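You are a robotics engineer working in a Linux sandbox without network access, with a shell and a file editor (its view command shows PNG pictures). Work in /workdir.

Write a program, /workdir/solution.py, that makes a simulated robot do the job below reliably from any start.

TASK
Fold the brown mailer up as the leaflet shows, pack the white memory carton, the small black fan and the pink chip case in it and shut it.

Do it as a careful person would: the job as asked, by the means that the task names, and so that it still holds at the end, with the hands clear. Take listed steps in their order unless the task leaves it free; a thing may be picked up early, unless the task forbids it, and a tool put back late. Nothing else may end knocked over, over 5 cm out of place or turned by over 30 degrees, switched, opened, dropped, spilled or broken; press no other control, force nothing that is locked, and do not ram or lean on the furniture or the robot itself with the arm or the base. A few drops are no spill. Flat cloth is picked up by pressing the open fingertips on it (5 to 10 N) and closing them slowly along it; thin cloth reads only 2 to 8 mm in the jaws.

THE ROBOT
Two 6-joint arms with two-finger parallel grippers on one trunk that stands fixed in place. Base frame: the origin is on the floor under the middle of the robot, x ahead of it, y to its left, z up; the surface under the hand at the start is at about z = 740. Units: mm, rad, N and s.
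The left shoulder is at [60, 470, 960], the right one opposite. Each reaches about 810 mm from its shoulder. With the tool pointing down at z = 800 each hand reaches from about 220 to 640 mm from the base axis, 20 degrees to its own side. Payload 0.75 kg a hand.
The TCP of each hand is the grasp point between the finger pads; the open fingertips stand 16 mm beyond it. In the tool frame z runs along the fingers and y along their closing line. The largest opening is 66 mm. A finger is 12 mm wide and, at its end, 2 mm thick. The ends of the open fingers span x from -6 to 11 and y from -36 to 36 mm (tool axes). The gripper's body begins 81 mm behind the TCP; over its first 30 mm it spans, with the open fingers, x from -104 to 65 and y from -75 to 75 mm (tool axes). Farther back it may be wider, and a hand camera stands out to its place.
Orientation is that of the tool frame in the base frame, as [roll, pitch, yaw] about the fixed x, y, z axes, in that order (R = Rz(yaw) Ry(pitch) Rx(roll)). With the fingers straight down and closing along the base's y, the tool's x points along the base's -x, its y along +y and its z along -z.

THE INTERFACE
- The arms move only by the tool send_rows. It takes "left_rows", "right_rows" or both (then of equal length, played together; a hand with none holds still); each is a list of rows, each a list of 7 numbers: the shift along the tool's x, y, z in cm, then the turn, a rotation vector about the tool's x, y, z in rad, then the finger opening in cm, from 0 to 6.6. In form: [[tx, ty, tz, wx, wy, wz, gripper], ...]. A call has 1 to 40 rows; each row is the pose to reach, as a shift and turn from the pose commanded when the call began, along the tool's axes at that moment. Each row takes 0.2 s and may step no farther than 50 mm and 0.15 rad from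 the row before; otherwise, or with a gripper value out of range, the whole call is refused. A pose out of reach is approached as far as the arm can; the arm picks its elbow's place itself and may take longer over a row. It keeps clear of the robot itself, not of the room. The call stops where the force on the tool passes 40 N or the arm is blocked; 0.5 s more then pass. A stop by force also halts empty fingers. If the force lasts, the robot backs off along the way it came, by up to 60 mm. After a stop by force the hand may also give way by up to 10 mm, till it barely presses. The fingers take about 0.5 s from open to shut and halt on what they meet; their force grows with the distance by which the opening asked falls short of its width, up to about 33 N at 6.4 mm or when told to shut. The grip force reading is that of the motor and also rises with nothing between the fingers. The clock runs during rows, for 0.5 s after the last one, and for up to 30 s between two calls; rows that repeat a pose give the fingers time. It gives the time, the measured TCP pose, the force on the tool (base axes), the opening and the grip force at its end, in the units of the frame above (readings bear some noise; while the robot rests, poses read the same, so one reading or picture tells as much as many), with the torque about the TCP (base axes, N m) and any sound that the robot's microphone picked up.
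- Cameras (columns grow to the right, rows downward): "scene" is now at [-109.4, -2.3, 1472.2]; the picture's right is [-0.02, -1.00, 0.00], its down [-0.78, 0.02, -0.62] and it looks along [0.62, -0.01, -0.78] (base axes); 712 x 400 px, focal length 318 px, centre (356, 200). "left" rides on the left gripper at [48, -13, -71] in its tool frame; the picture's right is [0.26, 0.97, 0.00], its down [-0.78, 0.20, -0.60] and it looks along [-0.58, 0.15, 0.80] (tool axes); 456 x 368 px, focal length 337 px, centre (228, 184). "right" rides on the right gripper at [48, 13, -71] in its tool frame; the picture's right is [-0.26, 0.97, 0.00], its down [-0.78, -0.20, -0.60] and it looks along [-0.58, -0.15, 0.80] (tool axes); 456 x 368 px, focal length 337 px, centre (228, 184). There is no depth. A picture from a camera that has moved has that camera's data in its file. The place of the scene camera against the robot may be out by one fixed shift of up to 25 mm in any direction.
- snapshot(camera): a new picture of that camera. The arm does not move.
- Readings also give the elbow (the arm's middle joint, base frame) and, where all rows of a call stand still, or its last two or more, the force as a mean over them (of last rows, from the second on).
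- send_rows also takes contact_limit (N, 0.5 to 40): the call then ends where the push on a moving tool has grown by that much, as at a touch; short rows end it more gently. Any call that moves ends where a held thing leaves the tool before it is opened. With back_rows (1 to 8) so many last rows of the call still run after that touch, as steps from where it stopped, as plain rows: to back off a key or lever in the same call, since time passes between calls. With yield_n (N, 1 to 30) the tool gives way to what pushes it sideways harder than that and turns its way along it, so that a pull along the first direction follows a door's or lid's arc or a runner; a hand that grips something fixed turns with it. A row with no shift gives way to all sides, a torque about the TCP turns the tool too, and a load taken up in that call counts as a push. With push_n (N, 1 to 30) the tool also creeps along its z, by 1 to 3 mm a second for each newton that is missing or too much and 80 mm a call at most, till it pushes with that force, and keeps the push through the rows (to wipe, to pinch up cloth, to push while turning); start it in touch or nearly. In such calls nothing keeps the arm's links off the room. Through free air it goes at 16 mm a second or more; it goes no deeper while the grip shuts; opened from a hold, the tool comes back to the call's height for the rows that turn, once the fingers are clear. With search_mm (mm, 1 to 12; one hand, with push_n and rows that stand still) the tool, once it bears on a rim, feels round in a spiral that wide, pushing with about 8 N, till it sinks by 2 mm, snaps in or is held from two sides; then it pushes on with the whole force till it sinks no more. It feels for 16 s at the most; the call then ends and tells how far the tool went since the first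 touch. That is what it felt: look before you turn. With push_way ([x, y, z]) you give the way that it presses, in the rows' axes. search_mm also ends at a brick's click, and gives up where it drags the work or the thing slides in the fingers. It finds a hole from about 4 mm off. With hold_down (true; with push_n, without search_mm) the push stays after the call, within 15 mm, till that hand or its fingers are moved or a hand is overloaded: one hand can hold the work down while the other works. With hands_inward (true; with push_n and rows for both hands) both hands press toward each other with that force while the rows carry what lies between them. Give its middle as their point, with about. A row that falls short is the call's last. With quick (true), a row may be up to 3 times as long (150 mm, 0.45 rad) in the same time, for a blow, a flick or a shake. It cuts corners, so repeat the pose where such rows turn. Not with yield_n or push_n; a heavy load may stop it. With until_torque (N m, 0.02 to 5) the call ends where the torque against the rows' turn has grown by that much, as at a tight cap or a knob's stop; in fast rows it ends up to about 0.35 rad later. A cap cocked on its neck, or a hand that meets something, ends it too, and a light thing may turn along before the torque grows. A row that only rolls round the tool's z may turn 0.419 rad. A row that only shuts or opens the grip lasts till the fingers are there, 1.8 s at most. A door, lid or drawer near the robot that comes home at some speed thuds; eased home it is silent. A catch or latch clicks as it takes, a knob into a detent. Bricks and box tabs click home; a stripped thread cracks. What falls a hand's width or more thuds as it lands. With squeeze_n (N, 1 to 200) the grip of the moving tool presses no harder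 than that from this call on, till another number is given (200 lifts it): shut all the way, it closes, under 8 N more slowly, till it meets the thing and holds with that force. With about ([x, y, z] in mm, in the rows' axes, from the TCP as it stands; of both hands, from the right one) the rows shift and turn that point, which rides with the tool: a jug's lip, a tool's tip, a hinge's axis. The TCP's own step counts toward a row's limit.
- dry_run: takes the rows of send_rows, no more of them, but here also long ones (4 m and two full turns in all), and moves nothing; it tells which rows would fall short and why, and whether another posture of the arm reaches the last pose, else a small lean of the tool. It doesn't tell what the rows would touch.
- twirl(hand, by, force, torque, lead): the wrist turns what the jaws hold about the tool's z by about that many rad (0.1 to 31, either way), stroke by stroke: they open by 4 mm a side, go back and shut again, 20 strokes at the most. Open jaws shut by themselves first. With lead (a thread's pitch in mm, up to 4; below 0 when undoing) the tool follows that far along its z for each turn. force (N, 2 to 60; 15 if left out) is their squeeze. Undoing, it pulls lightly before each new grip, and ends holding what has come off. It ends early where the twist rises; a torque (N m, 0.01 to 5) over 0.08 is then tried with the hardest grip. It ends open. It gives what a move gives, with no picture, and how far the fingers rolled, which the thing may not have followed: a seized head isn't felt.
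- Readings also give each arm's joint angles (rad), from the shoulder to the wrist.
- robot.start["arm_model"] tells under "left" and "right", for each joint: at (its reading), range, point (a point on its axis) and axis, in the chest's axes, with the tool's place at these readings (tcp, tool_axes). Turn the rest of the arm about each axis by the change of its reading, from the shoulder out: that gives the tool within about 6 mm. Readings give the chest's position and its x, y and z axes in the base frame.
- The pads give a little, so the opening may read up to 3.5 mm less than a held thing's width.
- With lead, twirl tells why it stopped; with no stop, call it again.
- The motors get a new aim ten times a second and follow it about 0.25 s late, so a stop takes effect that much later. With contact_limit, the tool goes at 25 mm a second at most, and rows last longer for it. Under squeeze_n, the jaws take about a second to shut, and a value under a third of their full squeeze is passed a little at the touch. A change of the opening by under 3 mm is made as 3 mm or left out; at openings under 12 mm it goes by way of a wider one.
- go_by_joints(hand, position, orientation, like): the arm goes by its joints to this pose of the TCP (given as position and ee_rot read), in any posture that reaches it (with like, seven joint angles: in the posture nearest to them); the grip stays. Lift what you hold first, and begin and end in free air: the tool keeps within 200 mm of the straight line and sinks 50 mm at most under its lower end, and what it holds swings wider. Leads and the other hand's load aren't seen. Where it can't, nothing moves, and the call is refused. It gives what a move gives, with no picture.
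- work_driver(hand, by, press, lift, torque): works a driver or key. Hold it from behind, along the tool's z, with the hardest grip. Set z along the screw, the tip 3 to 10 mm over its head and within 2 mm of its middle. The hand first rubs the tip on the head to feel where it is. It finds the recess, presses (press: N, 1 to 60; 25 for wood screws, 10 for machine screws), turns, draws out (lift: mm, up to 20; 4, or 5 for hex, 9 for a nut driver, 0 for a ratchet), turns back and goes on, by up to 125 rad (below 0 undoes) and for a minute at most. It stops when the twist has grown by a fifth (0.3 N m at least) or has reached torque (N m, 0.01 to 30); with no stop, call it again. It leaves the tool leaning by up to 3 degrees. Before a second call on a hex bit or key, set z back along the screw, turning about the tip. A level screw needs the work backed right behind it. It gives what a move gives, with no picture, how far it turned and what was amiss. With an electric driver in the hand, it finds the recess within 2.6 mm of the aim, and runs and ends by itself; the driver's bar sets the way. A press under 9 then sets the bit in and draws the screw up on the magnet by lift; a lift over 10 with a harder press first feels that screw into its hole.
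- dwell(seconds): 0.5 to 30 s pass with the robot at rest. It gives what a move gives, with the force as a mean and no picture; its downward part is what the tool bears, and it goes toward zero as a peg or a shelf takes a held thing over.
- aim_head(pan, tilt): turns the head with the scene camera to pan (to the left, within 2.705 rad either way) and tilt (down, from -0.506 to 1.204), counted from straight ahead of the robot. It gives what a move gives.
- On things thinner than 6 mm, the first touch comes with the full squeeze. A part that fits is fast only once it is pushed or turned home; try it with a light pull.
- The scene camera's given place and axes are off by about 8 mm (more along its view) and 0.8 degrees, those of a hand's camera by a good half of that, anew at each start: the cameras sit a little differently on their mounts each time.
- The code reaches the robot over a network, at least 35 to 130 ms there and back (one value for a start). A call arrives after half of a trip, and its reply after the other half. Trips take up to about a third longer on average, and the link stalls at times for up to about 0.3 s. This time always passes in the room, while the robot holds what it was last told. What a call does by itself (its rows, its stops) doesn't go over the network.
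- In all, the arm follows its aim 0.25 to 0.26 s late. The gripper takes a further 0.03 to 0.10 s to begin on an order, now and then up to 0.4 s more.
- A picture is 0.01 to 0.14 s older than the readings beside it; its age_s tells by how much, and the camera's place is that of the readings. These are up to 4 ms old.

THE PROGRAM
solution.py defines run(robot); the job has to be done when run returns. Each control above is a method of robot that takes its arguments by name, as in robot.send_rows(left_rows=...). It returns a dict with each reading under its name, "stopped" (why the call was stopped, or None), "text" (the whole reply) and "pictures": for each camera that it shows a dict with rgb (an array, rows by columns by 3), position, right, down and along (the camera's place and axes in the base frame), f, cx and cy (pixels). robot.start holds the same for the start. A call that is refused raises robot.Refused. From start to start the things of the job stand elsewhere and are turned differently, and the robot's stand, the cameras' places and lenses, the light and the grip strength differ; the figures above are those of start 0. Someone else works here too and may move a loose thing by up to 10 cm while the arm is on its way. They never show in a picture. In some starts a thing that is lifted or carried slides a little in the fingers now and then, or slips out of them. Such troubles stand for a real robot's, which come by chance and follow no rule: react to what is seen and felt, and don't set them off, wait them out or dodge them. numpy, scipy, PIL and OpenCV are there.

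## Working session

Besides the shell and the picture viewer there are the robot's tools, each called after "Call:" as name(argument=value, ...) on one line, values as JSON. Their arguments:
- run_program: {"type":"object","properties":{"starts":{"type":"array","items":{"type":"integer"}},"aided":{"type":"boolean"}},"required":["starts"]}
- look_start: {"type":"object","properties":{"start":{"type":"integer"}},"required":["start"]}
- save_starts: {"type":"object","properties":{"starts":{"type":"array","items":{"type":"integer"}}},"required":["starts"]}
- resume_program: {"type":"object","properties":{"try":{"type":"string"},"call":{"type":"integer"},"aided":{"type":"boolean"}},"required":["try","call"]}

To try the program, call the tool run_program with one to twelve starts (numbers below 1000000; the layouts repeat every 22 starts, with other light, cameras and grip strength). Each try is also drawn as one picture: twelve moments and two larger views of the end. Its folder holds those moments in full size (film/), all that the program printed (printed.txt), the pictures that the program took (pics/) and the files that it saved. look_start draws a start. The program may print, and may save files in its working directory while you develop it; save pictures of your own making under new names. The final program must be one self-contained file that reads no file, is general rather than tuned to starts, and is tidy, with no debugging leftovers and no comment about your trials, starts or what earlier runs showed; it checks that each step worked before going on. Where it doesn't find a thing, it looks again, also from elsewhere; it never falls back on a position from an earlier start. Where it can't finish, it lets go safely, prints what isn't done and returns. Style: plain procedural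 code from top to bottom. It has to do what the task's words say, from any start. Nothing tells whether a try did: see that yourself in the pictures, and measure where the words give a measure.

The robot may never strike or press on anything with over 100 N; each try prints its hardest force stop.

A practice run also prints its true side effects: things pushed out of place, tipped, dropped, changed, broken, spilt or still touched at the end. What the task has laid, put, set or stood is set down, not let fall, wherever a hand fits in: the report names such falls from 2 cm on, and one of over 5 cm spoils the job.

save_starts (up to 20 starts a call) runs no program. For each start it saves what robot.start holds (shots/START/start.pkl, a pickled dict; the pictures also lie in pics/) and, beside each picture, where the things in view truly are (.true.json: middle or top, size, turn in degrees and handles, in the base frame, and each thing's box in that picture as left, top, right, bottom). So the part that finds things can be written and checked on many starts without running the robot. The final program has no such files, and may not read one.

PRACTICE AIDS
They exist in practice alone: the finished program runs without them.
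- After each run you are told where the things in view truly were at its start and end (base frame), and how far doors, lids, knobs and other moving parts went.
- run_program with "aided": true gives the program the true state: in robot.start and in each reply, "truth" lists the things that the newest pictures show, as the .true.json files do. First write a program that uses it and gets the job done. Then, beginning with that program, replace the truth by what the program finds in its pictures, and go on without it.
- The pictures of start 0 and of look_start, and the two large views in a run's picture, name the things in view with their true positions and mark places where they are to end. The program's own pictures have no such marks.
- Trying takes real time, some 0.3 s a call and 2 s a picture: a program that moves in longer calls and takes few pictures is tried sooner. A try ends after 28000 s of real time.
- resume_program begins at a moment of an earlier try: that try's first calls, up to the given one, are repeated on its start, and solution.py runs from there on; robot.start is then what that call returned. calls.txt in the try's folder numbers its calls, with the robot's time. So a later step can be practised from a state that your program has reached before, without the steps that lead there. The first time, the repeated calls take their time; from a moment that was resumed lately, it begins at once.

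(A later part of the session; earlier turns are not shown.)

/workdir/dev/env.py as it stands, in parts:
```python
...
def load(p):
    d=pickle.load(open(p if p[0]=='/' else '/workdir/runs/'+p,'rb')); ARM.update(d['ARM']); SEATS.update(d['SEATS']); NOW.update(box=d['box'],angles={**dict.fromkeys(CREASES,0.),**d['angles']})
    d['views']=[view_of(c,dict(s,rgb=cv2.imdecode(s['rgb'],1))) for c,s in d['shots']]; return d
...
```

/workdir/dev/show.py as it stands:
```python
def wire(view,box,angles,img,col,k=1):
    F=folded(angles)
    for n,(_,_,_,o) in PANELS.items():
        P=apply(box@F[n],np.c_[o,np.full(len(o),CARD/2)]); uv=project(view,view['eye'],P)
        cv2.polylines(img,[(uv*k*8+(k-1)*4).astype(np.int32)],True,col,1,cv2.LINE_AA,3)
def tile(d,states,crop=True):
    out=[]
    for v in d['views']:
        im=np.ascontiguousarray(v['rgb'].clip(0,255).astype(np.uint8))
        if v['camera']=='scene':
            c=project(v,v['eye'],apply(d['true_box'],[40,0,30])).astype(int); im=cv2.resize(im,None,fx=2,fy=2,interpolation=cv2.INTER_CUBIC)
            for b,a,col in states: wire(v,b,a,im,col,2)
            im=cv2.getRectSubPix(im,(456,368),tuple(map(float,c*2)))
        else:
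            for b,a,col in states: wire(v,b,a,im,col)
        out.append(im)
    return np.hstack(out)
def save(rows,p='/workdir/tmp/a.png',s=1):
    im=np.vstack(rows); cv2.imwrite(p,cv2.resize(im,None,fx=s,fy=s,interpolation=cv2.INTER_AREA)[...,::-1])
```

```bash
cd /workdir && for s in 0 1 2 3 5 7 8 10 11 13 15 17; do grep -E "crack_lid:[3457]" runs/071_start$s/out.txt | grep -v "crack_lid:3 l [0-9]*,[0-9]*,[5-9][0-9] " | sed -E 's/^[0-9]+ crack_lid:([0-9])/\1/; s/ l / /' | awk -v s=$s '{ if($1=="7") {print s": "line" | "$0; line=""} else if ($1!~/e/) {c++; if ($1!="3" || c%2==0 || 1) line=line" | "$0} }' | sed -E 's/g[0-9.]+\/[0-9]+ //; s/  +/ /g' | cut -c1-250; done
```

```text
0: | 3 195,104,2 F-1,2,12 box0,2,0,t0 | 3 195,104,2 g65.6/0 F5,-2,9 box0,2,0,t0 | 4 194,104,2 g66.0/0 F8,-4,-5 box0,2,0,t0 | 5 198,110,3 g43.3/2 F12,-1,-4 box-1,2,0,t0 | 7 172,116,75 g33.7/2 F16,1,-0 lid=40 Lw=9 box-4,1,2,t0
1: | 3 194,105,1 F-6,4,12 box0,3,0,t0 | 3 194,105,1 g65.4/0 F-5,2,6 box0,3,0,t0 | 4 193,105,1 g65.9/0 F-1,0,-5 box0,3,0,t0 | 5 199,110,3 g43.4/2 F7,1,-6 box-1,2,0,t0 | 7 164,106,70 g32.6/0 F12,-4,-3 box-4,1,2,t0
1: | 3 196,104,1 F-4,1,6 box0,3,0,t0 | 3 196,104,1 g65.9/0 F7,-2,5 box0,3,0,t0 | 4 196,104,1 g65.9/0 F8,-3,-4 box0,3,0,t0 | 5 201,107,5 g42.7/2 F6,1,-4 box-1,3,0,t0 | 7 170,112,73 g31.8/2 F17,-1,-2 Lw=10 lid=44 box-4,0,2,t0
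2: | 3 196,103,1 F-4,2,10 box0,2,-1,t0 | 3 196,103,1 g65.5/0 F3,-2,5 box0,2,-1,t0 | 4 195,104,1 g66.1/0 F0,0,-3 box0,2,-1,t0 | 5 200,108,3 g42.7/2 F8,-0,-4 box-1,2,0,t0 | 7 164,106,71 g31.5/0 F11,-5,-3 box-3,1,1,t0
2: | 3 194,105,1 F-1,2,13 box1,3,0,t0 | 3 194,105,1 g64.8/0 F-2,1,8 box1,3,0,t0 | 4 194,105,1 g65.5/0 F4,-3,-4 box1,3,0,t0 | 5 200,111,3 g42.0/2 F13,-2,-4 box0,3,1,t0 | 7 162,107,72 g31.8/0 F10,-4,-3 box-3,1,2,t0
2: | 3 195,103,1 F-3,3,14 box1,3,0,t0 | 3 195,103,1 g65.5/0 F3,-1,10 box1,3,0,t0 | 4 195,103,1 g66.1/0 F2,-1,-3 box1,3,0,t0 | 5 201,107,5 g43.0/5 F5,2,-3 box0,3,0,t0 | 7 169,111,69 g32.5/2 F15,-1,-2 Lw=8 lid=43 box-4,2,2,t0
3: | 3 196,104,3 F-7,4,11 | 3 196,104,3 g65.0/0 F-3,2,7 | 4 196,104,3 g65.4/0 F3,-2,-3 | 5 200,108,4 g42.2/1 F7,-2,-4 | 7 164,105,71 g31.7/0 F12,-3,-2 box-4,-1,2,t0
3: | 3 197,104,2 F-9,5,17 box1,3,0,t0 | 3 197,104,2 g64.5/0 F0,-1,13 box1,3,0,t0 | 4 197,104,2 g64.8/0 F3,-2,2 box1,3,0,t0 | 5 201,108,3 g43.7/1 F7,-1,-2 box1,3,0,t0 | 7 164,105,66 g32.5/0 F9,-4,-4 lid=2 box-5,1,3,t0
3: | 3 195,104,3 F-8,4,14 box1,2,-1,t0 | 3 196,104,3 g65.3/0 F-4,2,8 box1,2,-1,t0 | 4 197,103,4 g65.9/0 F-4,2,-2 box1,2,-1,t0 | 5 202,106,7 g41.8/1 F1,3,-2 | 7 170,112,72 g33.3/2 F15,-2,-2 Lw=9 lid=41 box-4,0,2,t0
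5: | 3 195,104,1 F-9,4,8 box0,3,0,t0 | 3 195,104,1 g65.5/0 F-2,0,3 box0,3,0,t0 | 4 195,104,1 g65.9/0 F4,-2,-5 box0,3,0,t0 | 5 200,109,4 g43.5/3 F4,1,-4 lid=2 box-2,2,0,t0 | 7 169,112,74 g33.3/1 F15,0,-2 lid=44 Lw=9 box-5,1,2,t0
7: | 3 194,105,2 F-8,5,13 box1,3,-1,t0 | 3 194,105,2 g65.1/0 F1,0,7 box1,3,-1,t0 | 4 194,105,2 g65.6/0 F1,-1,-4 box1,3,-1,t0 | 5 199,111,4 g43.4/3 F12,-1,-4 box0,3,0,t0 | 7 164,107,70 g31.6/0 F12,-4,-3 lid=3 box-4,1,2,t0
7: | 3 194,103,1 F-7,4,15 box1,3,0,t0 | 3 194,103,2 g64.8/0 F-8,2,8 box1,3,0,t0 | 4 193,103,2 g66.0/0 F-3,2,-3 box1,3,0,t0 | 5 199,107,7 g43.9/6 F3,3,-2 box0,2,0,t0 | 7 171,113,73 g34.0/2 F17,-1,-1 lid=42 Lw=9 box-3,0,2,t0
8: | 3 195,106,1 F-2,2,12 | 3 195,106,1 g64.9/0 F2,-1,7 | 4 195,106,1 g65.8/1 F4,-1,-4 | 5 199,111,3 g42.6/3 F10,-2,-4 | 7 163,106,72 g32.0/0 F12,-4,-2 box-2,0,2,t0
8: | 3 193,104,1 F-1,2,12 box1,3,0,t0 | 3 193,104,1 g65.3/0 F1,-2,5 box1,3,0,t0 | 4 191,104,1 g66.0/0 F10,-4,-3 box1,3,0,t0 | 5 197,111,4 g43.5/4 F6,2,-4 lid=3 box-1,2,1,t0 | 7 168,111,72 g32.7/1 F15,-0,-2 lid=44 Lw=8 box-4,1,3,t0
10: | 3 196,104,-0 F-1,1,8 | 3 196,104,-1 g65.5/0 F5,-3,3 | 4 195,105,-0 g65.5/0 F5,-2,-3 | 5 199,109,1 g42.3/2 F12,-2,-4 | 7 164,106,72 g31.8/0 F12,-4,-2 box-4,0,2,t0
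10: | 3 194,106,-0 F-8,4,9 box1,3,0,t0 | 3 194,106,-0 g64.8/0 F4,-2,7 box1,3,0,t0 | 4 193,106,-0 g65.8/0 F1,-0,-4 box1,3,0,t0 | 5 200,112,4 g43.0/2 F7,1,-3 box1,3,0,t0 | 7 170,113,71 g32.9/1 F14,-1,-3 lid=44 Lw=11 box-1,3,1,t0
11: | 3 194,104,1 F-10,6,12 | 3 194,104,2 g65.5/0 F-7,3,4 | 4 193,105,2 g66.0/0 F2,-1,-4 | 5 199,109,4 g43.2/2 F4,1,-4 | 7 164,105,70 g32.2/0 F11,-4,-3 box-3,-1,2,t0
11: | 3 196,104,1 F-4,2,8 | 3 196,104,1 g65.8/0 F0,0,4 | 4 196,104,2 g66.0/0 F5,-3,-4 | 5 201,107,5 g41.6/1 F9,-2,-4 | 7 165,106,72 g31.5/0 F13,-3,-2 box-3,0,2,t0
11: | 3 197,103,1 F-5,3,6 | 3 196,103,1 g65.5/1 F-0,0,3 | 4 196,103,2 g65.5/0 F3,-3,-4 | 5 200,107,4 g43.2/1 F10,-2,-3 | 7 165,105,73 g32.2/0 F11,-3,-2 box-3,-1,2,t0
11: | 3 196,105,1 F-4,2,10 box1,2,0,t0 | 3 196,105,1 g66.0/0 F2,-2,3 box1,2,0,t0 | 4 195,105,2 g66.0/0 F10,-4,-4 box1,2,0,t0 | 5 199,110,4 g42.1/2 F3,1,-3 box0,2,0,t0 | 7 164,106,72 g32.9/0 F11,-4,-4 box-3,-1,2,t0
11: | 3 195,104,1 F-7,5,12 box1,2,0,t0 | 3 195,104,1 g65.3/0 F-2,1,5 box1,2,0,t0 | 4 194,105,2 g66.0/0 F3,-1,-3 box1,2,0,t0 | 5 200,108,5 g43.0/3 F4,2,-3 lid=4 | 7 169,111,73 g32.7/2 F16,-1,-1 Lw=9 lid=43 box-2,0,2,t0
13: | 3 193,104,1 F-5,2,11 box1,3,-1,t0 | 3 193,103,1 g65.6/0 F-2,1,2 box1,3,-1,t0 | 4 194,104,1 g65.9/0 F9,-3,-4 box1,3,-1,t0 | 5 198,109,3 g43.5/2 F14,-1,-4 box-1,2,0,t0 | 7 164,106,71 g32.3/0 F13,-4,-3 box-4,0,2,t0
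13: | 3 195,106,1 F-4,1,8 box0,3,0,t0 | 3 195,106,1 g65.6/0 F-2,2,3 box0,3,0,t0 | 4 195,107,1 g65.9/0 F4,-2,-4 box0,3,0,t0 | 5 199,111,4 g41.6/2 F9,0,-5 lid=2 box-1,3,0,t0 | 7 169,113,73 g33.3/2 F15,-0,-2 lid=44 Lw=9 box-4,1,2,t0
15: | 3 192,105,2 F-7,4,13 | 3 192,105,2 g65.5/0 F-7,3,4 | 4 192,104,2 g65.9/0 F7,-3,-5 | 5 198,111,5 g41.8/2 F13,-1,-4 box-2,1,0,t0 | 7 172,116,76 g32.5/3 F16,1,0 Lw=9 lid=41 box-5,0,2,t0
17: | 3 196,105,1 F-6,4,10 box2,3,0,t0 | 3 196,105,1 g65.9/0 F-5,2,2 box2,3,0,t0 | 4 195,105,1 g65.9/0 F1,-1,-4 box2,3,0,t0 | 5 202,109,3 g43.7/3 F9,-1,-6 box1,3,0,t0 | 7 165,106,70 g31.3/0 F11,-3,-3 box-3,0,3,t0
17: | 3 194,104,1 F-11,6,12 box1,3,0,t0 | 3 194,104,1 g64.9/0 F-2,1,8 box1,3,0,t0 | 4 193,105,2 g65.5/0 F9,-2,-4 box1,3,0,t0 | 5 199,111,5 g43.0/4 F8,0,-4 lid=4 box-1,2,1,t0 | 7 167,113,71 g32.5/2 F15,-0,-2 lid=44 Lw=9 box-5,0,3,t0
```

```bash
cd /workdir && ls dev; cat dev/e26.py; for d in runs/070*; do grep -E "scoop|try" $d/out.txt | head -8 | cut -c1-150; break; done
```

```text
cal.py
cal2.py
dbg.py
e1.py
e10.py
e11.py
e12.py
e13.py
e14.py
e15.py
e16.py
e17.py
e18.py
e19.py
e2.py
e20.py
e21.py
e22.py
e23.py
e24.py
e25.py
e26.py
e3.py
e4.py
e5.py
e6.py
e7.py
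e8.py
e9.py
env.py
fake.py
fakeall.sh
fitlead.py
fitout.py
geo.py
h2.py
ident.py
ident2.py
lib0.py
lib1.py
looks.py
mk.py
mont.py
p1.py
p2.py
p3.py
rect.py
s0.py
show.py
stop1.py
tt.py
vis0.py
def truth_now():
    NOW['box']=DBG['G']@DBG['B']
def scoop(tilt,out,close,squeeze,width,path):
    R, inward, edge = lean(199, tilt, 109), turn(Z, 199)[:, 0], np.array([220.8, 113, 0])
    press('left', R, edge - out * inward - 3 * Z, 2, 66, low_finger(R, 66))
    unload('left')
    set_grip('left', close, rest=3, squeeze_n=squeeze); w=ARM['left']['width']; a0=DBG['A'].get('lid',0); s0=slip()
    move('left', [on_box(lean(199, t, 109), edge+d*inward+z*Z, low_finger(R, width)) for t,d,z in path], grip=width, step=4, rest=0)
    r='w%.0f lid%.0f %s -> w%.0f lid%.0f bw%.0f %s'%(w,a0,s0,ARM['left']['width'],DBG['A'].get('lid',0),DBG['A'].get('back',0),slip())
    move('left', on_box(lean(199,8,109),edge-4*inward+12*Z,low_finger(R,66)),grip=66,squeeze_n=200)
    lift('left',30)
    return r
OLD=(4,5,20,10,20,[(8.5,19,7.5),(13,20,15),(17.5,21,22.5),(19,21.5,26)])
WIDE=(4,5,42,10,32,[(9,14,2),(13,17,7),(17,19,15),(21,20,26)])
SOFT=(4,5,42,6,32,[(9,12,2),(13,15,7),(17,17,15),(21,19,26)])
STEEP=(8,5,36,10,32,[(12,16,3),(16,18,8),(20,19,15),(24,20,26)])
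HA,HB,HC=(0,-30,18,66,30),(62,-34,13,66,41),(62,-34,19,66,41)
VAR=[('A-old',HA,OLD),('B-wide',HB,WIDE),('C-old',HC,OLD),('B-soft',HB,SOFT),('C-wide',HC,WIDE),('C-steep',HC,STEEP)]
def do_job():
    calibrate(); NOW['angles']={}; NOW['edge']=near_edge(picture('scene')); look()
    goal = spot(max(285, NOW['edge'] + 20), 140, -3, (10, 5, 0, -5, -10), (0, -10, -20), left=[294, 135, 266])
    k0=int(NOW['box'][0,3])
    for k in range(18):
        rest=inverse(NOW['box'])@goal
        if k==0 or np.linalg.norm(rest[:2,3])>18 or abs(heading(rest))>9: look(); drag(goal,122,0)
        name,h,s=VAR[(k+k0)%6]; a=DBG['A'].get('lid',0)
        try:
            hold_down('right',*h); f=np.linalg.norm(NOW['reply']['right_force'])
            say('TRIAL',name,'rest%.1f hold%.0f'%(a,f),scoop(*s))
        except GiveUp as e: say('TRIAL',name,e)
        leave('right',[0,0,15],[-10,-20,40]); truth_now()
        if DBG['A'].get('lid',0)>5: break
92 scoop:2 l 190,107,56 g65.8/0 F-8,3,2  box0,2,0,t0
97 scoop:2e2.0 l 196,104,9 g65.8/0 F-3,2,-3  box0,2,0,t0
98 scoop:2 l 196,103,2 g65.2/0 F-8,4,12  box0,2,0,t0
99 scoop:2 l 196,103,2 g65.1/0 F-3,1,6  box0,2,0,t0
100 scoop:3 l 195,103,2 g65.8/0 F0,-0,-4  box0,2,0,t0
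101 scoop:4 l 206,112,7 g21.6/6 F16,-0,-3  box-2,1,1,t0
102 scoop:5 l 203,114,30 g21.6/5 F1,7,3 bw=5 lid=6 Lw=4 box-3,1,1,t0
103 scoop:7 l 193,106,12 g66.0/0 F10,-3,-4 bw=0 lid=0 Lw=1 box-3,1,1,t0
```

```bash
cd /workdir && grep -h TRIAL runs/070*/out.txt | grep -E "wide|steep|soft" | cut -d' ' -f3- | sort | cut -c1-100; for s in 1 2 3 7 8 10 11 13 17; do python3 - <<E
import pickle,glob
o=[]
for f in sorted(glob.glob('/workdir/runs/071_start$s/look0*.pkl'))[:14]:
    d=pickle.load(open(f,'rb'))
    if d['where'].startswith('crack'): a=d['true_angles']; o.append('lid%.1f bw%.1f w%.1f'%(a.get('lid',0),a.get('back',0),a.get('left wing',0)))
print($s,o)
E
done
```

```text
B-soft rest-0.0 hold17 w44 lid1 box0,3,1,t0 -> w35 lid10 bw0 box-2,2,2,t0
B-soft rest-0.0 hold20 w42 lid0 box1,4,0,t0 -> w33 lid0 bw0 box1,4,0,t0
B-soft rest0.0 hold14 w42 lid1  -> w33 lid12 bw0 box-4,0,2,t0
B-soft rest0.0 hold16 w43 lid1 box2,4,1,t0 -> w33 lid-0 bw0 box1,4,1,t0
B-soft rest0.2 hold15 w42 lid2 box-2,2,2,t0 -> w35 lid12 bw0 box-4,1,2,t0
B-soft rest0.2 hold19 w43 lid1 box1,4,0,t0 -> w34 lid12 bw1 box-2,4,2,t0
B-soft rest0.3 hold17 w44 lid2 box0,2,0,t0 -> w36 lid12 bw0 box-2,2,1,t0
B-soft rest0.3 hold18 w43 lid1 box0,2,0,t0 -> w36 lid12 bw0 box-2,1,1,t0
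B-soft rest0.3 hold20 w44 lid1 box0,2,0,t0 -> w38 lid10 bw0 box-2,2,1,t0
B-soft rest0.4 hold14 w43 lid1 box1,3,0,t0 -> w41 lid10 bw1 box0,3,1,t0
B-soft rest0.4 hold15 w44 lid2  -> w35 lid13 bw0 box-2,1,1,t0
B-soft rest0.5 hold19 w42 lid1 box0,3,1,t0 -> w36 lid12 bw0 box-2,3,2,t0
B-wide rest-0.0 hold17 w43 lid1 box1,2,1,t0 -> w34 lid12 bw0 box-1,2,2,t0
B-wide rest-0.1 hold19 w43 lid2 box1,3,0,t0 -> w33 lid12 bw1 box-1,3,2,t0
B-wide rest-0.2 hold17 w42 lid2 box0,3,0,t0 -> w33 lid13 bw0 box-4,2,1,t0
B-wide rest-0.2 hold17 w42 lid2 box1,2,0,t0 -> w34 lid12 bw1 box-1,2,1,t0
B-wide rest-0.3 hold13 w43 lid2 box-1,2,1,t0 -> w34 lid12 bw0 box-3,1,2,t0
B-wide rest-0.3 hold14 w43 lid0  -> w34 lid11 bw0 box-4,0,2,t0
B-wide rest0.0 hold19 w42 lid2 box1,4,1,t0 -> w34 lid13 bw0 box-2,3,3,t0
B-wide rest0.0 hold19 w43 lid2 box1,3,1,t0 -> w33 lid13 bw0 box-2,2,2,t0
B-wide rest0.2 hold15 w42 lid2 box-2,2,1,t0 -> w33 lid13 bw0 box-5,0,2,t0
B-wide rest0.3 hold18 w44 lid1 box1,4,1,t0 -> w34 lid13 bw0 box-1,4,1,t0
B-wide rest0.5 hold21 w42 lid2 box0,2,1,t0 -> w33 lid14 bw0 box-2,1,2,t0
B-wide rest0.6 hold15 w42 lid2 box0,3,1,t0 -> w34 lid13 bw0 box-3,2,3,t0
C-steep rest-0.0 hold23 w38 lid3 box-1,2,1,t0 -> w33 lid13 bw0 box-3,2,2,t0
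C-steep rest-0.0 hold24 w38 lid4 box0,2,1,t0 -> w33 lid14 bw0 box-1,2,1,t0
C-steep rest-0.0 hold29 w37 lid2  -> w34 lid13 bw0 box-2,1,1,t0
C-steep rest0.0 hold19 w37 lid0 box1,2,0,t0 -> w31 lid0 bw0 box1,2,0,t0
C-steep rest0.0 hold23 w37 lid3  -> w34 lid13 bw0 
C-steep rest0.0 hold23 w38 lid4  -> w34 lid14 bw0 box-2,0,1,t0
C-steep rest0.0 hold24 w37 lid2 box0,4,1,t0 -> w33 lid13 bw0 box-2,4,2,t0
C-steep rest0.1 hold24 w37 lid4 box-1,2,0,t0 -> w34 lid14 bw0 box-2,2,1,t0
C-steep rest0.2 hold21 w37 lid0 box2,2,-1,t0 -> w33 lid0 bw0 box2,2,-1,t0
C-steep rest0.4 hold23 w37 lid3 box2,2,1,t0 -> w34 lid14 bw0 box1,2,1,t0
C-steep rest0.5 hold21 w37 lid4 box-2,2,0,t0 -> w34 lid14 bw0 box-4,1,1,t0
C-steep rest1.0 hold26 w37 lid4 box0,3,0,t0 -> w34 lid14 bw0 box-1,3,1,t0
C-wide rest0.0 hold20 w43 lid0 box0,3,0,t0 -> w31 lid0 bw0 box0,3,0,t0
C-wide rest0.0 hold21 w42 lid3  -> w33 lid14 bw0 
C-wide rest0.0 hold21 w43 lid1  -> w34 lid10 bw0 box-2,1,2,t0
C-wide rest0.0 hold22 w42 lid2  -> w33 lid12 bw0 box-3,1,2,t0
C-wide rest0.0 hold22 w42 lid2  -> w34 lid14 bw0 
C-wide rest0.0 hold24 w43 lid1 box0,2,1,t0 -> w34 lid12 bw0 box-2,2,2,t0
C-wide rest0.1 hold22 w42 lid1 box1,3,1,t0 -> w34 lid13 bw0 box-1,2,2,t0
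C-wide rest0.1 hold22 w43 lid1 box1,2,0,t0 -> w35 lid12 bw0 
C-wide rest0.2 hold25 w43 lid2 box1,2,0,t0 -> w34 lid14 bw0 box-1,2,1,t0
C-wide rest0.3 hold19 w42 lid2 box0,2,0,t0 -> w34 lid13 bw0 box-3,2,1,t0
C-wide rest0.3 hold23 w43 lid3 box0,2,1,t0 -> w34 lid15 bw0 box-2,2,2,t0
C-wide rest1.1 hold23 w43 lid2 box0,2,0,t0 -> w34 lid14 bw0 box-1,2,1,t0
1 []
2 []
3 []
7 []
8 []
10 []
11 []
13 []
17 []
```

```bash
cd /workdir && for s in 1 2 3 7 8 10 11 13 17; do python3 - <<E
import pickle,glob
o=[]
for f in sorted(glob.glob('/workdir/runs/071_start$s/look0*.pkl'))[:14]:
    d=pickle.load(open(f,'rb'))
    a=d['true_angles']
    if a.get('back',0)<20 and a.get('lid',0)<30: o.append('%.1f/%.1f/%.1f'%(a.get('lid',0),a.get('back',0),a.get('left wing',0)))
print($s,*o)
E
done; grep -E "crack_lid|hold_down" runs/071_start11/out.txt | head -12; cat dev/tt.py; cat dev/env.py
```

```text
1 -0.0/-0.0/0.0 -0.0/0.0/0.0 0.0/0.0/0.0 2.4/-0.0/-0.0 2.4/-0.0/-0.0 2.6/-0.0/-0.0 15.1/-0.0/-0.2
2 -0.0/-0.0/0.0 0.0/-0.0/0.0 0.0/0.0/0.0 0.1/0.0/0.8 0.1/-0.0/0.8 2.2/-0.0/0.0 2.2/-0.0/0.0 2.5/-0.0/0.0 15.6/-0.0/0.2
3 -0.0/-0.0/0.0 0.0/-0.0/0.0 -0.0/0.0/0.0 0.5/-0.0/0.3 0.5/-0.0/0.3 2.5/-0.0/0.0 2.5/-0.0/0.0 3.5/-0.0/0.0 14.4/-0.0/-0.1
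7 -0.0/-0.0/0.0 0.0/-0.0/0.3 2.7/-0.0/0.1 2.7/-0.0/0.1 3.2/-0.0/0.1 14.7/-0.0/-0.2
8 -0.0/-0.0/0.0 0.0/0.0/0.0 1.0/-0.0/0.2 1.0/-0.0/0.2 1.1/0.0/0.2 15.9/-0.0/0.4
10 -0.0/-0.0/0.0 0.0/0.0/0.0 2.1/-0.0/0.1 2.2/-0.0/0.1 15.7/-0.0/-0.3
11 -0.0/-0.0/0.0 -0.0/0.0/0.0 0.6/-0.0/0.2 0.6/-0.0/0.2 0.5/-0.0/0.1 0.5/-0.0/0.2 0.5/-0.0/0.2 0.3/-0.0/0.5 0.3/-0.0/0.5 0.4/0.0/0.5 2.1/-0.0/0.0 2.1/-0.0/0.0 15.2/-0.0/-0.1
13 -0.0/-0.0/0.0 0.0/-0.0/0.0 0.7/-0.0/0.4 0.7/-0.0/0.4 14.9/-0.0/-0.1
17 -0.0/-0.0/0.0 -0.0/0.0/0.1 1.5/-0.0/0.3 1.5/-0.0/0.3 2.4/-0.0/0.3 15.7/-0.0/0.1
41 hold_down:6 l 32,126,62 g0.0/26 F-4,5,2  
46 hold_down:6e1.2 l 36,122,11 g0.0/26 F1,0,-6  
47 hold_down:6 l 34,123,2 g0.0/26 F-3,2,17  
48 hold_down:6 l 34,123,2 g0.0/26 F2,-1,12  
49 hold_down:6 r 32,-126,57 g0.0/26 F-8,-8,2  
54 hold_down:6e1.1 r 35,-122,13 g0.0/26 F-0,-0,-5  
55 hold_down:6 r 33,-124,6 g0.0/26 F-4,-4,18  
56 hold_down:6 r 33,-124,6 g0.0/26 F-2,-3,11  
64 hold_down:6 r 60,-40,59 g66.0/0 F-4,-9,3  
69 hold_down:6e4.3 r 60,-34,12 g66.0/0 F5,11,-5  
70 hold_down:6 r 59,-39,7 g66.0/0 F-8,-13,22  
71 hold_down:6 r 59,-39,7 g66.0/0 F1,2,18  
exec(open('/workdir/dev/env.py').read()); exec(open('/workdir/dev/show.py').read())
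import os
def short(n):
    w=n.split(); return {'front':'fw','back':'bw','lid':'lid','tuck':'tk'}.get(n) or w[0][0].upper()+w[1][0]
def misfit(V,b,a): return np.mean([bare_table(v,b,a) for v in V])
def usable(d):
    return [v for v in d['views'] if v['camera']=='scene' or v['eye'][2,3]>1020 and abs(v['eye'][1,3]-d['box'][1,3])>240]
def test(p,show=None):
    d=load(p)
    if d['kind']!='look': return
    V=usable(d); t=time.time(); m0=misfit(V,d['true_box'],d['true_angles']); ok=track(V,d['doubtful']); t=time.time()-t
    E=inverse(d['true_box'])@NOW['box']; err={short(n):angle(n)-a for n,a in d['true_angles'].items()}
    err['abs']=err.get('bw',0)+err.get('lid',0)
    if show is not None: show.append(tile(d,[(d['true_box'],d['true_angles'],(0,255,0)),(NOW['box'],NOW['angles'],(255,0,0))]))
    return (p.split('/')[-2][2:].replace('start','')+':'+p[-6:-4],ok,E[0,3],E[1,3],heading(E),misfit(V,NOW['box'],NOW['angles']),m0,t,' '.join('%s%+.0f'%kv for kv in err.items() if abs(kv[1])>3),len(V),d['tilt'])
if __name__=='__main__':
    cv2.setNumThreads(1)
    if sys.argv[1]=='show':
        rows=[]
        for a in sys.argv[2:]:
            r,k=a.split(':'); print(test('/workdir/runs/0%s/look0%s.pkl'%(r.replace('_','_start'),k),rows))
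        save(rows)
    else:
        from multiprocessing import Pool
        P=[p for r in sys.argv[1:] for p in looks(r)]
        R=[r for r in Pool(2).map(test,P,1) if r]
        for r in R:
            if os.environ.get('ALL') or not r[1] or np.hypot(r[2],r[3])>2.5 or abs(r[4])>1 or r[8]: print('%s %s %.1f %.1f %.1f m%.0f/%.0f %.1fs %s v%d t%s'%r)
        A=np.array([r[2:8] for r in R]); print(len(R),'mean',A.mean(0),'sd',A.std(0),'max',abs(A).max(0))
# offline env on look*.pkl datasets
import glob,pickle,sys,time
for f in sorted(glob.glob('/workdir/src/*.py')): exec(open(f).read())
np.set_printoptions(precision=1,suppress=True,linewidth=200)
def load(p):
    d=pickle.load(open(p if p[0]=='/' else '/workdir/runs/'+p,'rb')); ARM.update(d['ARM']); SEATS.update(d['SEATS']); NOW.update(box=d['box'],angles={**dict.fromkeys(CREASES,0.),**d['angles']})
    d['views']=[view_of(c,dict(s,rgb=cv2.imdecode(s['rgb'],1))) for c,s in d['shots']]; return d
def looks(run): return sorted(glob.glob('/workdir/runs/%s/look*.pkl'%run))
def run_views(run,lo,hi):
    import json; from PIL import Image
    S=pickle.load(open(f'/workdir/runs/{run}/states.pkl','rb')); calls=[int(l.split()[0]) for l in open(f'/workdir/runs/{run}/calls.txt') if 'snapshot' in l]; out=[]
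    for n,p in zip(calls,sorted(glob.glob(f'/workdir/runs/{run}/pics/*.png'))[3:]):
        if lo<=n<=hi:
            a,_,s,_=pickle.loads(S[n-1]); ARM.update(a); SEATS.update(s); s=json.load(open(p[:-3]+'json')); s['rgb']=np.array(Image.open(p).convert('RGB')); out.append(view_of(p[:-4].split('_')[-1],s))
    return out
```

```bash
cd /workdir && cp -r src tmp/src_2045 && cat tmp/ed.py && grep -h "left the tool" runs/071_start*/calls.txt | head -3 | cut -c1-300; cat dev/fake.py | head -60; cat dev/fakeall.sh
```

```text
def sub(f,a,b):
    f='/workdir/'+f
    s=open(f).read(); assert s.count(a)==1,(f,a,s.count(a)); open(f,'w').write(s.replace(a,b))
# offline: play the choreography on a perfect robot; report reach, clearance
import sys,glob,json,time
exec(open('/workdir/dev/geo.py').read())
_track=track
for f in sorted(glob.glob('/workdir/src/[c-g]_*.py')): exec(open(f).read())
FULL='-f' in sys.argv
def caller():
    f=sys._getframe(2); n=[]
    while f and f.f_code.co_name!='<module>':
        if f.f_code.co_name not in('travel','move','place','lift','leave','send'): n.append(f.f_code.co_name)
        f=f.f_back
    return n
def lead(*a): return np.zeros(6)
SEEN={}
def note(k,v,txt):
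    if k not in SEEN or v<SEEN[k][0]: SEEN[k]=(v,txt)
def send(commands,**o):
    c=caller(); where='<'.join(c[:3]); n=max(map(len,commands.values())); NOW['t']+=.2*n+.6
    for h,P in commands.items():
        arm=ARM[h]; q=arm['q']; g='left' if h=='right' else 'right'; lo,hi=arm['range'].T
        for i,M in enumerate(P):
            q0=q; q,m=solve(h,M,q)
            if np.abs(q-q0).max()>.35: note((where,h,'jump'),-np.abs(q-q0).max(),'%.2f q5 %.2f'%(np.abs(q-q0).max(),q[4]))
            mg=np.minimum(q-lo,hi-q)
            if mg.min()<.035: note((where,h,'limit'),mg.min(),'q%d'%(mg.argmin()+1))
            if i%2 and i<len(P)-1: continue
            w=round(arm['grip']/10)*10; r,z=vs_room(h,M,w)
            if r<15: note((where,h,'plate'),r,r)
            if z<30: note((where,h,'table'),z,z)
            if np.linalg.norm(M[:3,3]-tool(g)[:3,3])<330 and FULL:
                a,b=(M,w),(tool(g),round(ARM[g]['grip']/10)*10); hh=vs_hand(*a,*b) if h=='left' else vs_hand(*b,*a)
                if hh[0]<18: note((where,h,'hand'),hh[0],hh)
            if FULL and (c[0]=='swing' or 'let_go' in c[0] or c[0] in('pack','pick','lift_clear','make_room','take_wall')) and M[2,3]<1100:
                for d,k,p in vs_box(h,inverse(NOW['box'])@M,w,NOW['angles'],15 if c[0]=='swing' else 4): note((where,h,p),d,(d,k))
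        if np.abs(q-arm['aim']).max()>.1 and len(P)>3: note((where,h,'branch'),-1,(q-arm['aim']).round(2))
        arm.update(q=arm['aim'].copy(),command=P[-1],width=arm['grip'])
    return True
def travel(paths,step=25.,push=None,rest=1,_t=travel,**o):
    r=_t(paths,step,push,rest,**o)
    for h,P in paths.items():
        q=ARM[h]['aim']
        for M in P[-1:]:
            m=np.linalg.norm(apply(M,TIP)-apply(aimed(h),TIP))
            if m>2: note(('<'.join(caller()[:3]),h,'miss'),-m,round(m))
    return r
def anchor(h): pass
def wait(s): NOW['t']+=s
def holds(h,*a): return ARM[h]['grip']==0
def set_grip(h,w,_s=set_grip,**k):
    r=_s(h,w,**k); ARM[h]['width']=max(w,17); return r
def unload(h): pass
RND=np.random.default_rng(int(time.time()))
def in_place(): return True
def do_job(): survey(); fold_walls(); fold_sides(); pack_all(); shut()
def track(v,d): _t2(v,d); return True
def _t2(v,d):
    if '-r' in sys.argv and NOW.pop('shifted',0): NOW['box']=NOW['box']@pose(turn(Z,RND.choice([-3,3])),[*RND.choice([-6,6],2),0])
def spot(*a,_s=spot,**k): NOW['shifted']=1; return _s(*a,**k)
def drag(goal,*a,_d=drag): POSES.append((*goal[:2,3].round().astype(int).tolist(),round(heading(goal)))); _d(goal,*a)
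def raise_back(_r=raise_back): _r(); NOW['box']=NOW['box']@pose(np.eye(3),[-24,0,0])
cd /workdir; (python3 dev/fake.py $* 0 1 2 3 4 5 6 7 8 9 > tmp/f1.txt & python3 dev/fake.py $* 10 11 12 13 14 15 16 17 18 19 > tmp/f2.txt; wait); grep -hv '^  ' tmp/f1.txt tmp/f2.txt | sed "s/'//g;s/(396,160,-15),//;s/(368,160,-8),//;s/(415,140,-23),//;s/(402,130,-22),//;s/(355,92,0),//;s/(365,105,-5),//;s/(360,80,44),//;s/,(360,85,-5)//;s/,(408,100,0)//;s/(285,140,-3),//"; grep -h '^  ' tmp/f1.txt tmp/f2.txt | tr -d "(,'" | awk '{j=4; while(j<NF && $j !~ /^-?[0-9q]/) j++; k=$1; for(i=2;i<j;i++) k=k" "$i; n[k]++; if(n[k]<8) v[k]=v[k]" "$j} END{for(k in n) print k,n[k]":",v[k]}' | sort | cut -c1-170
```

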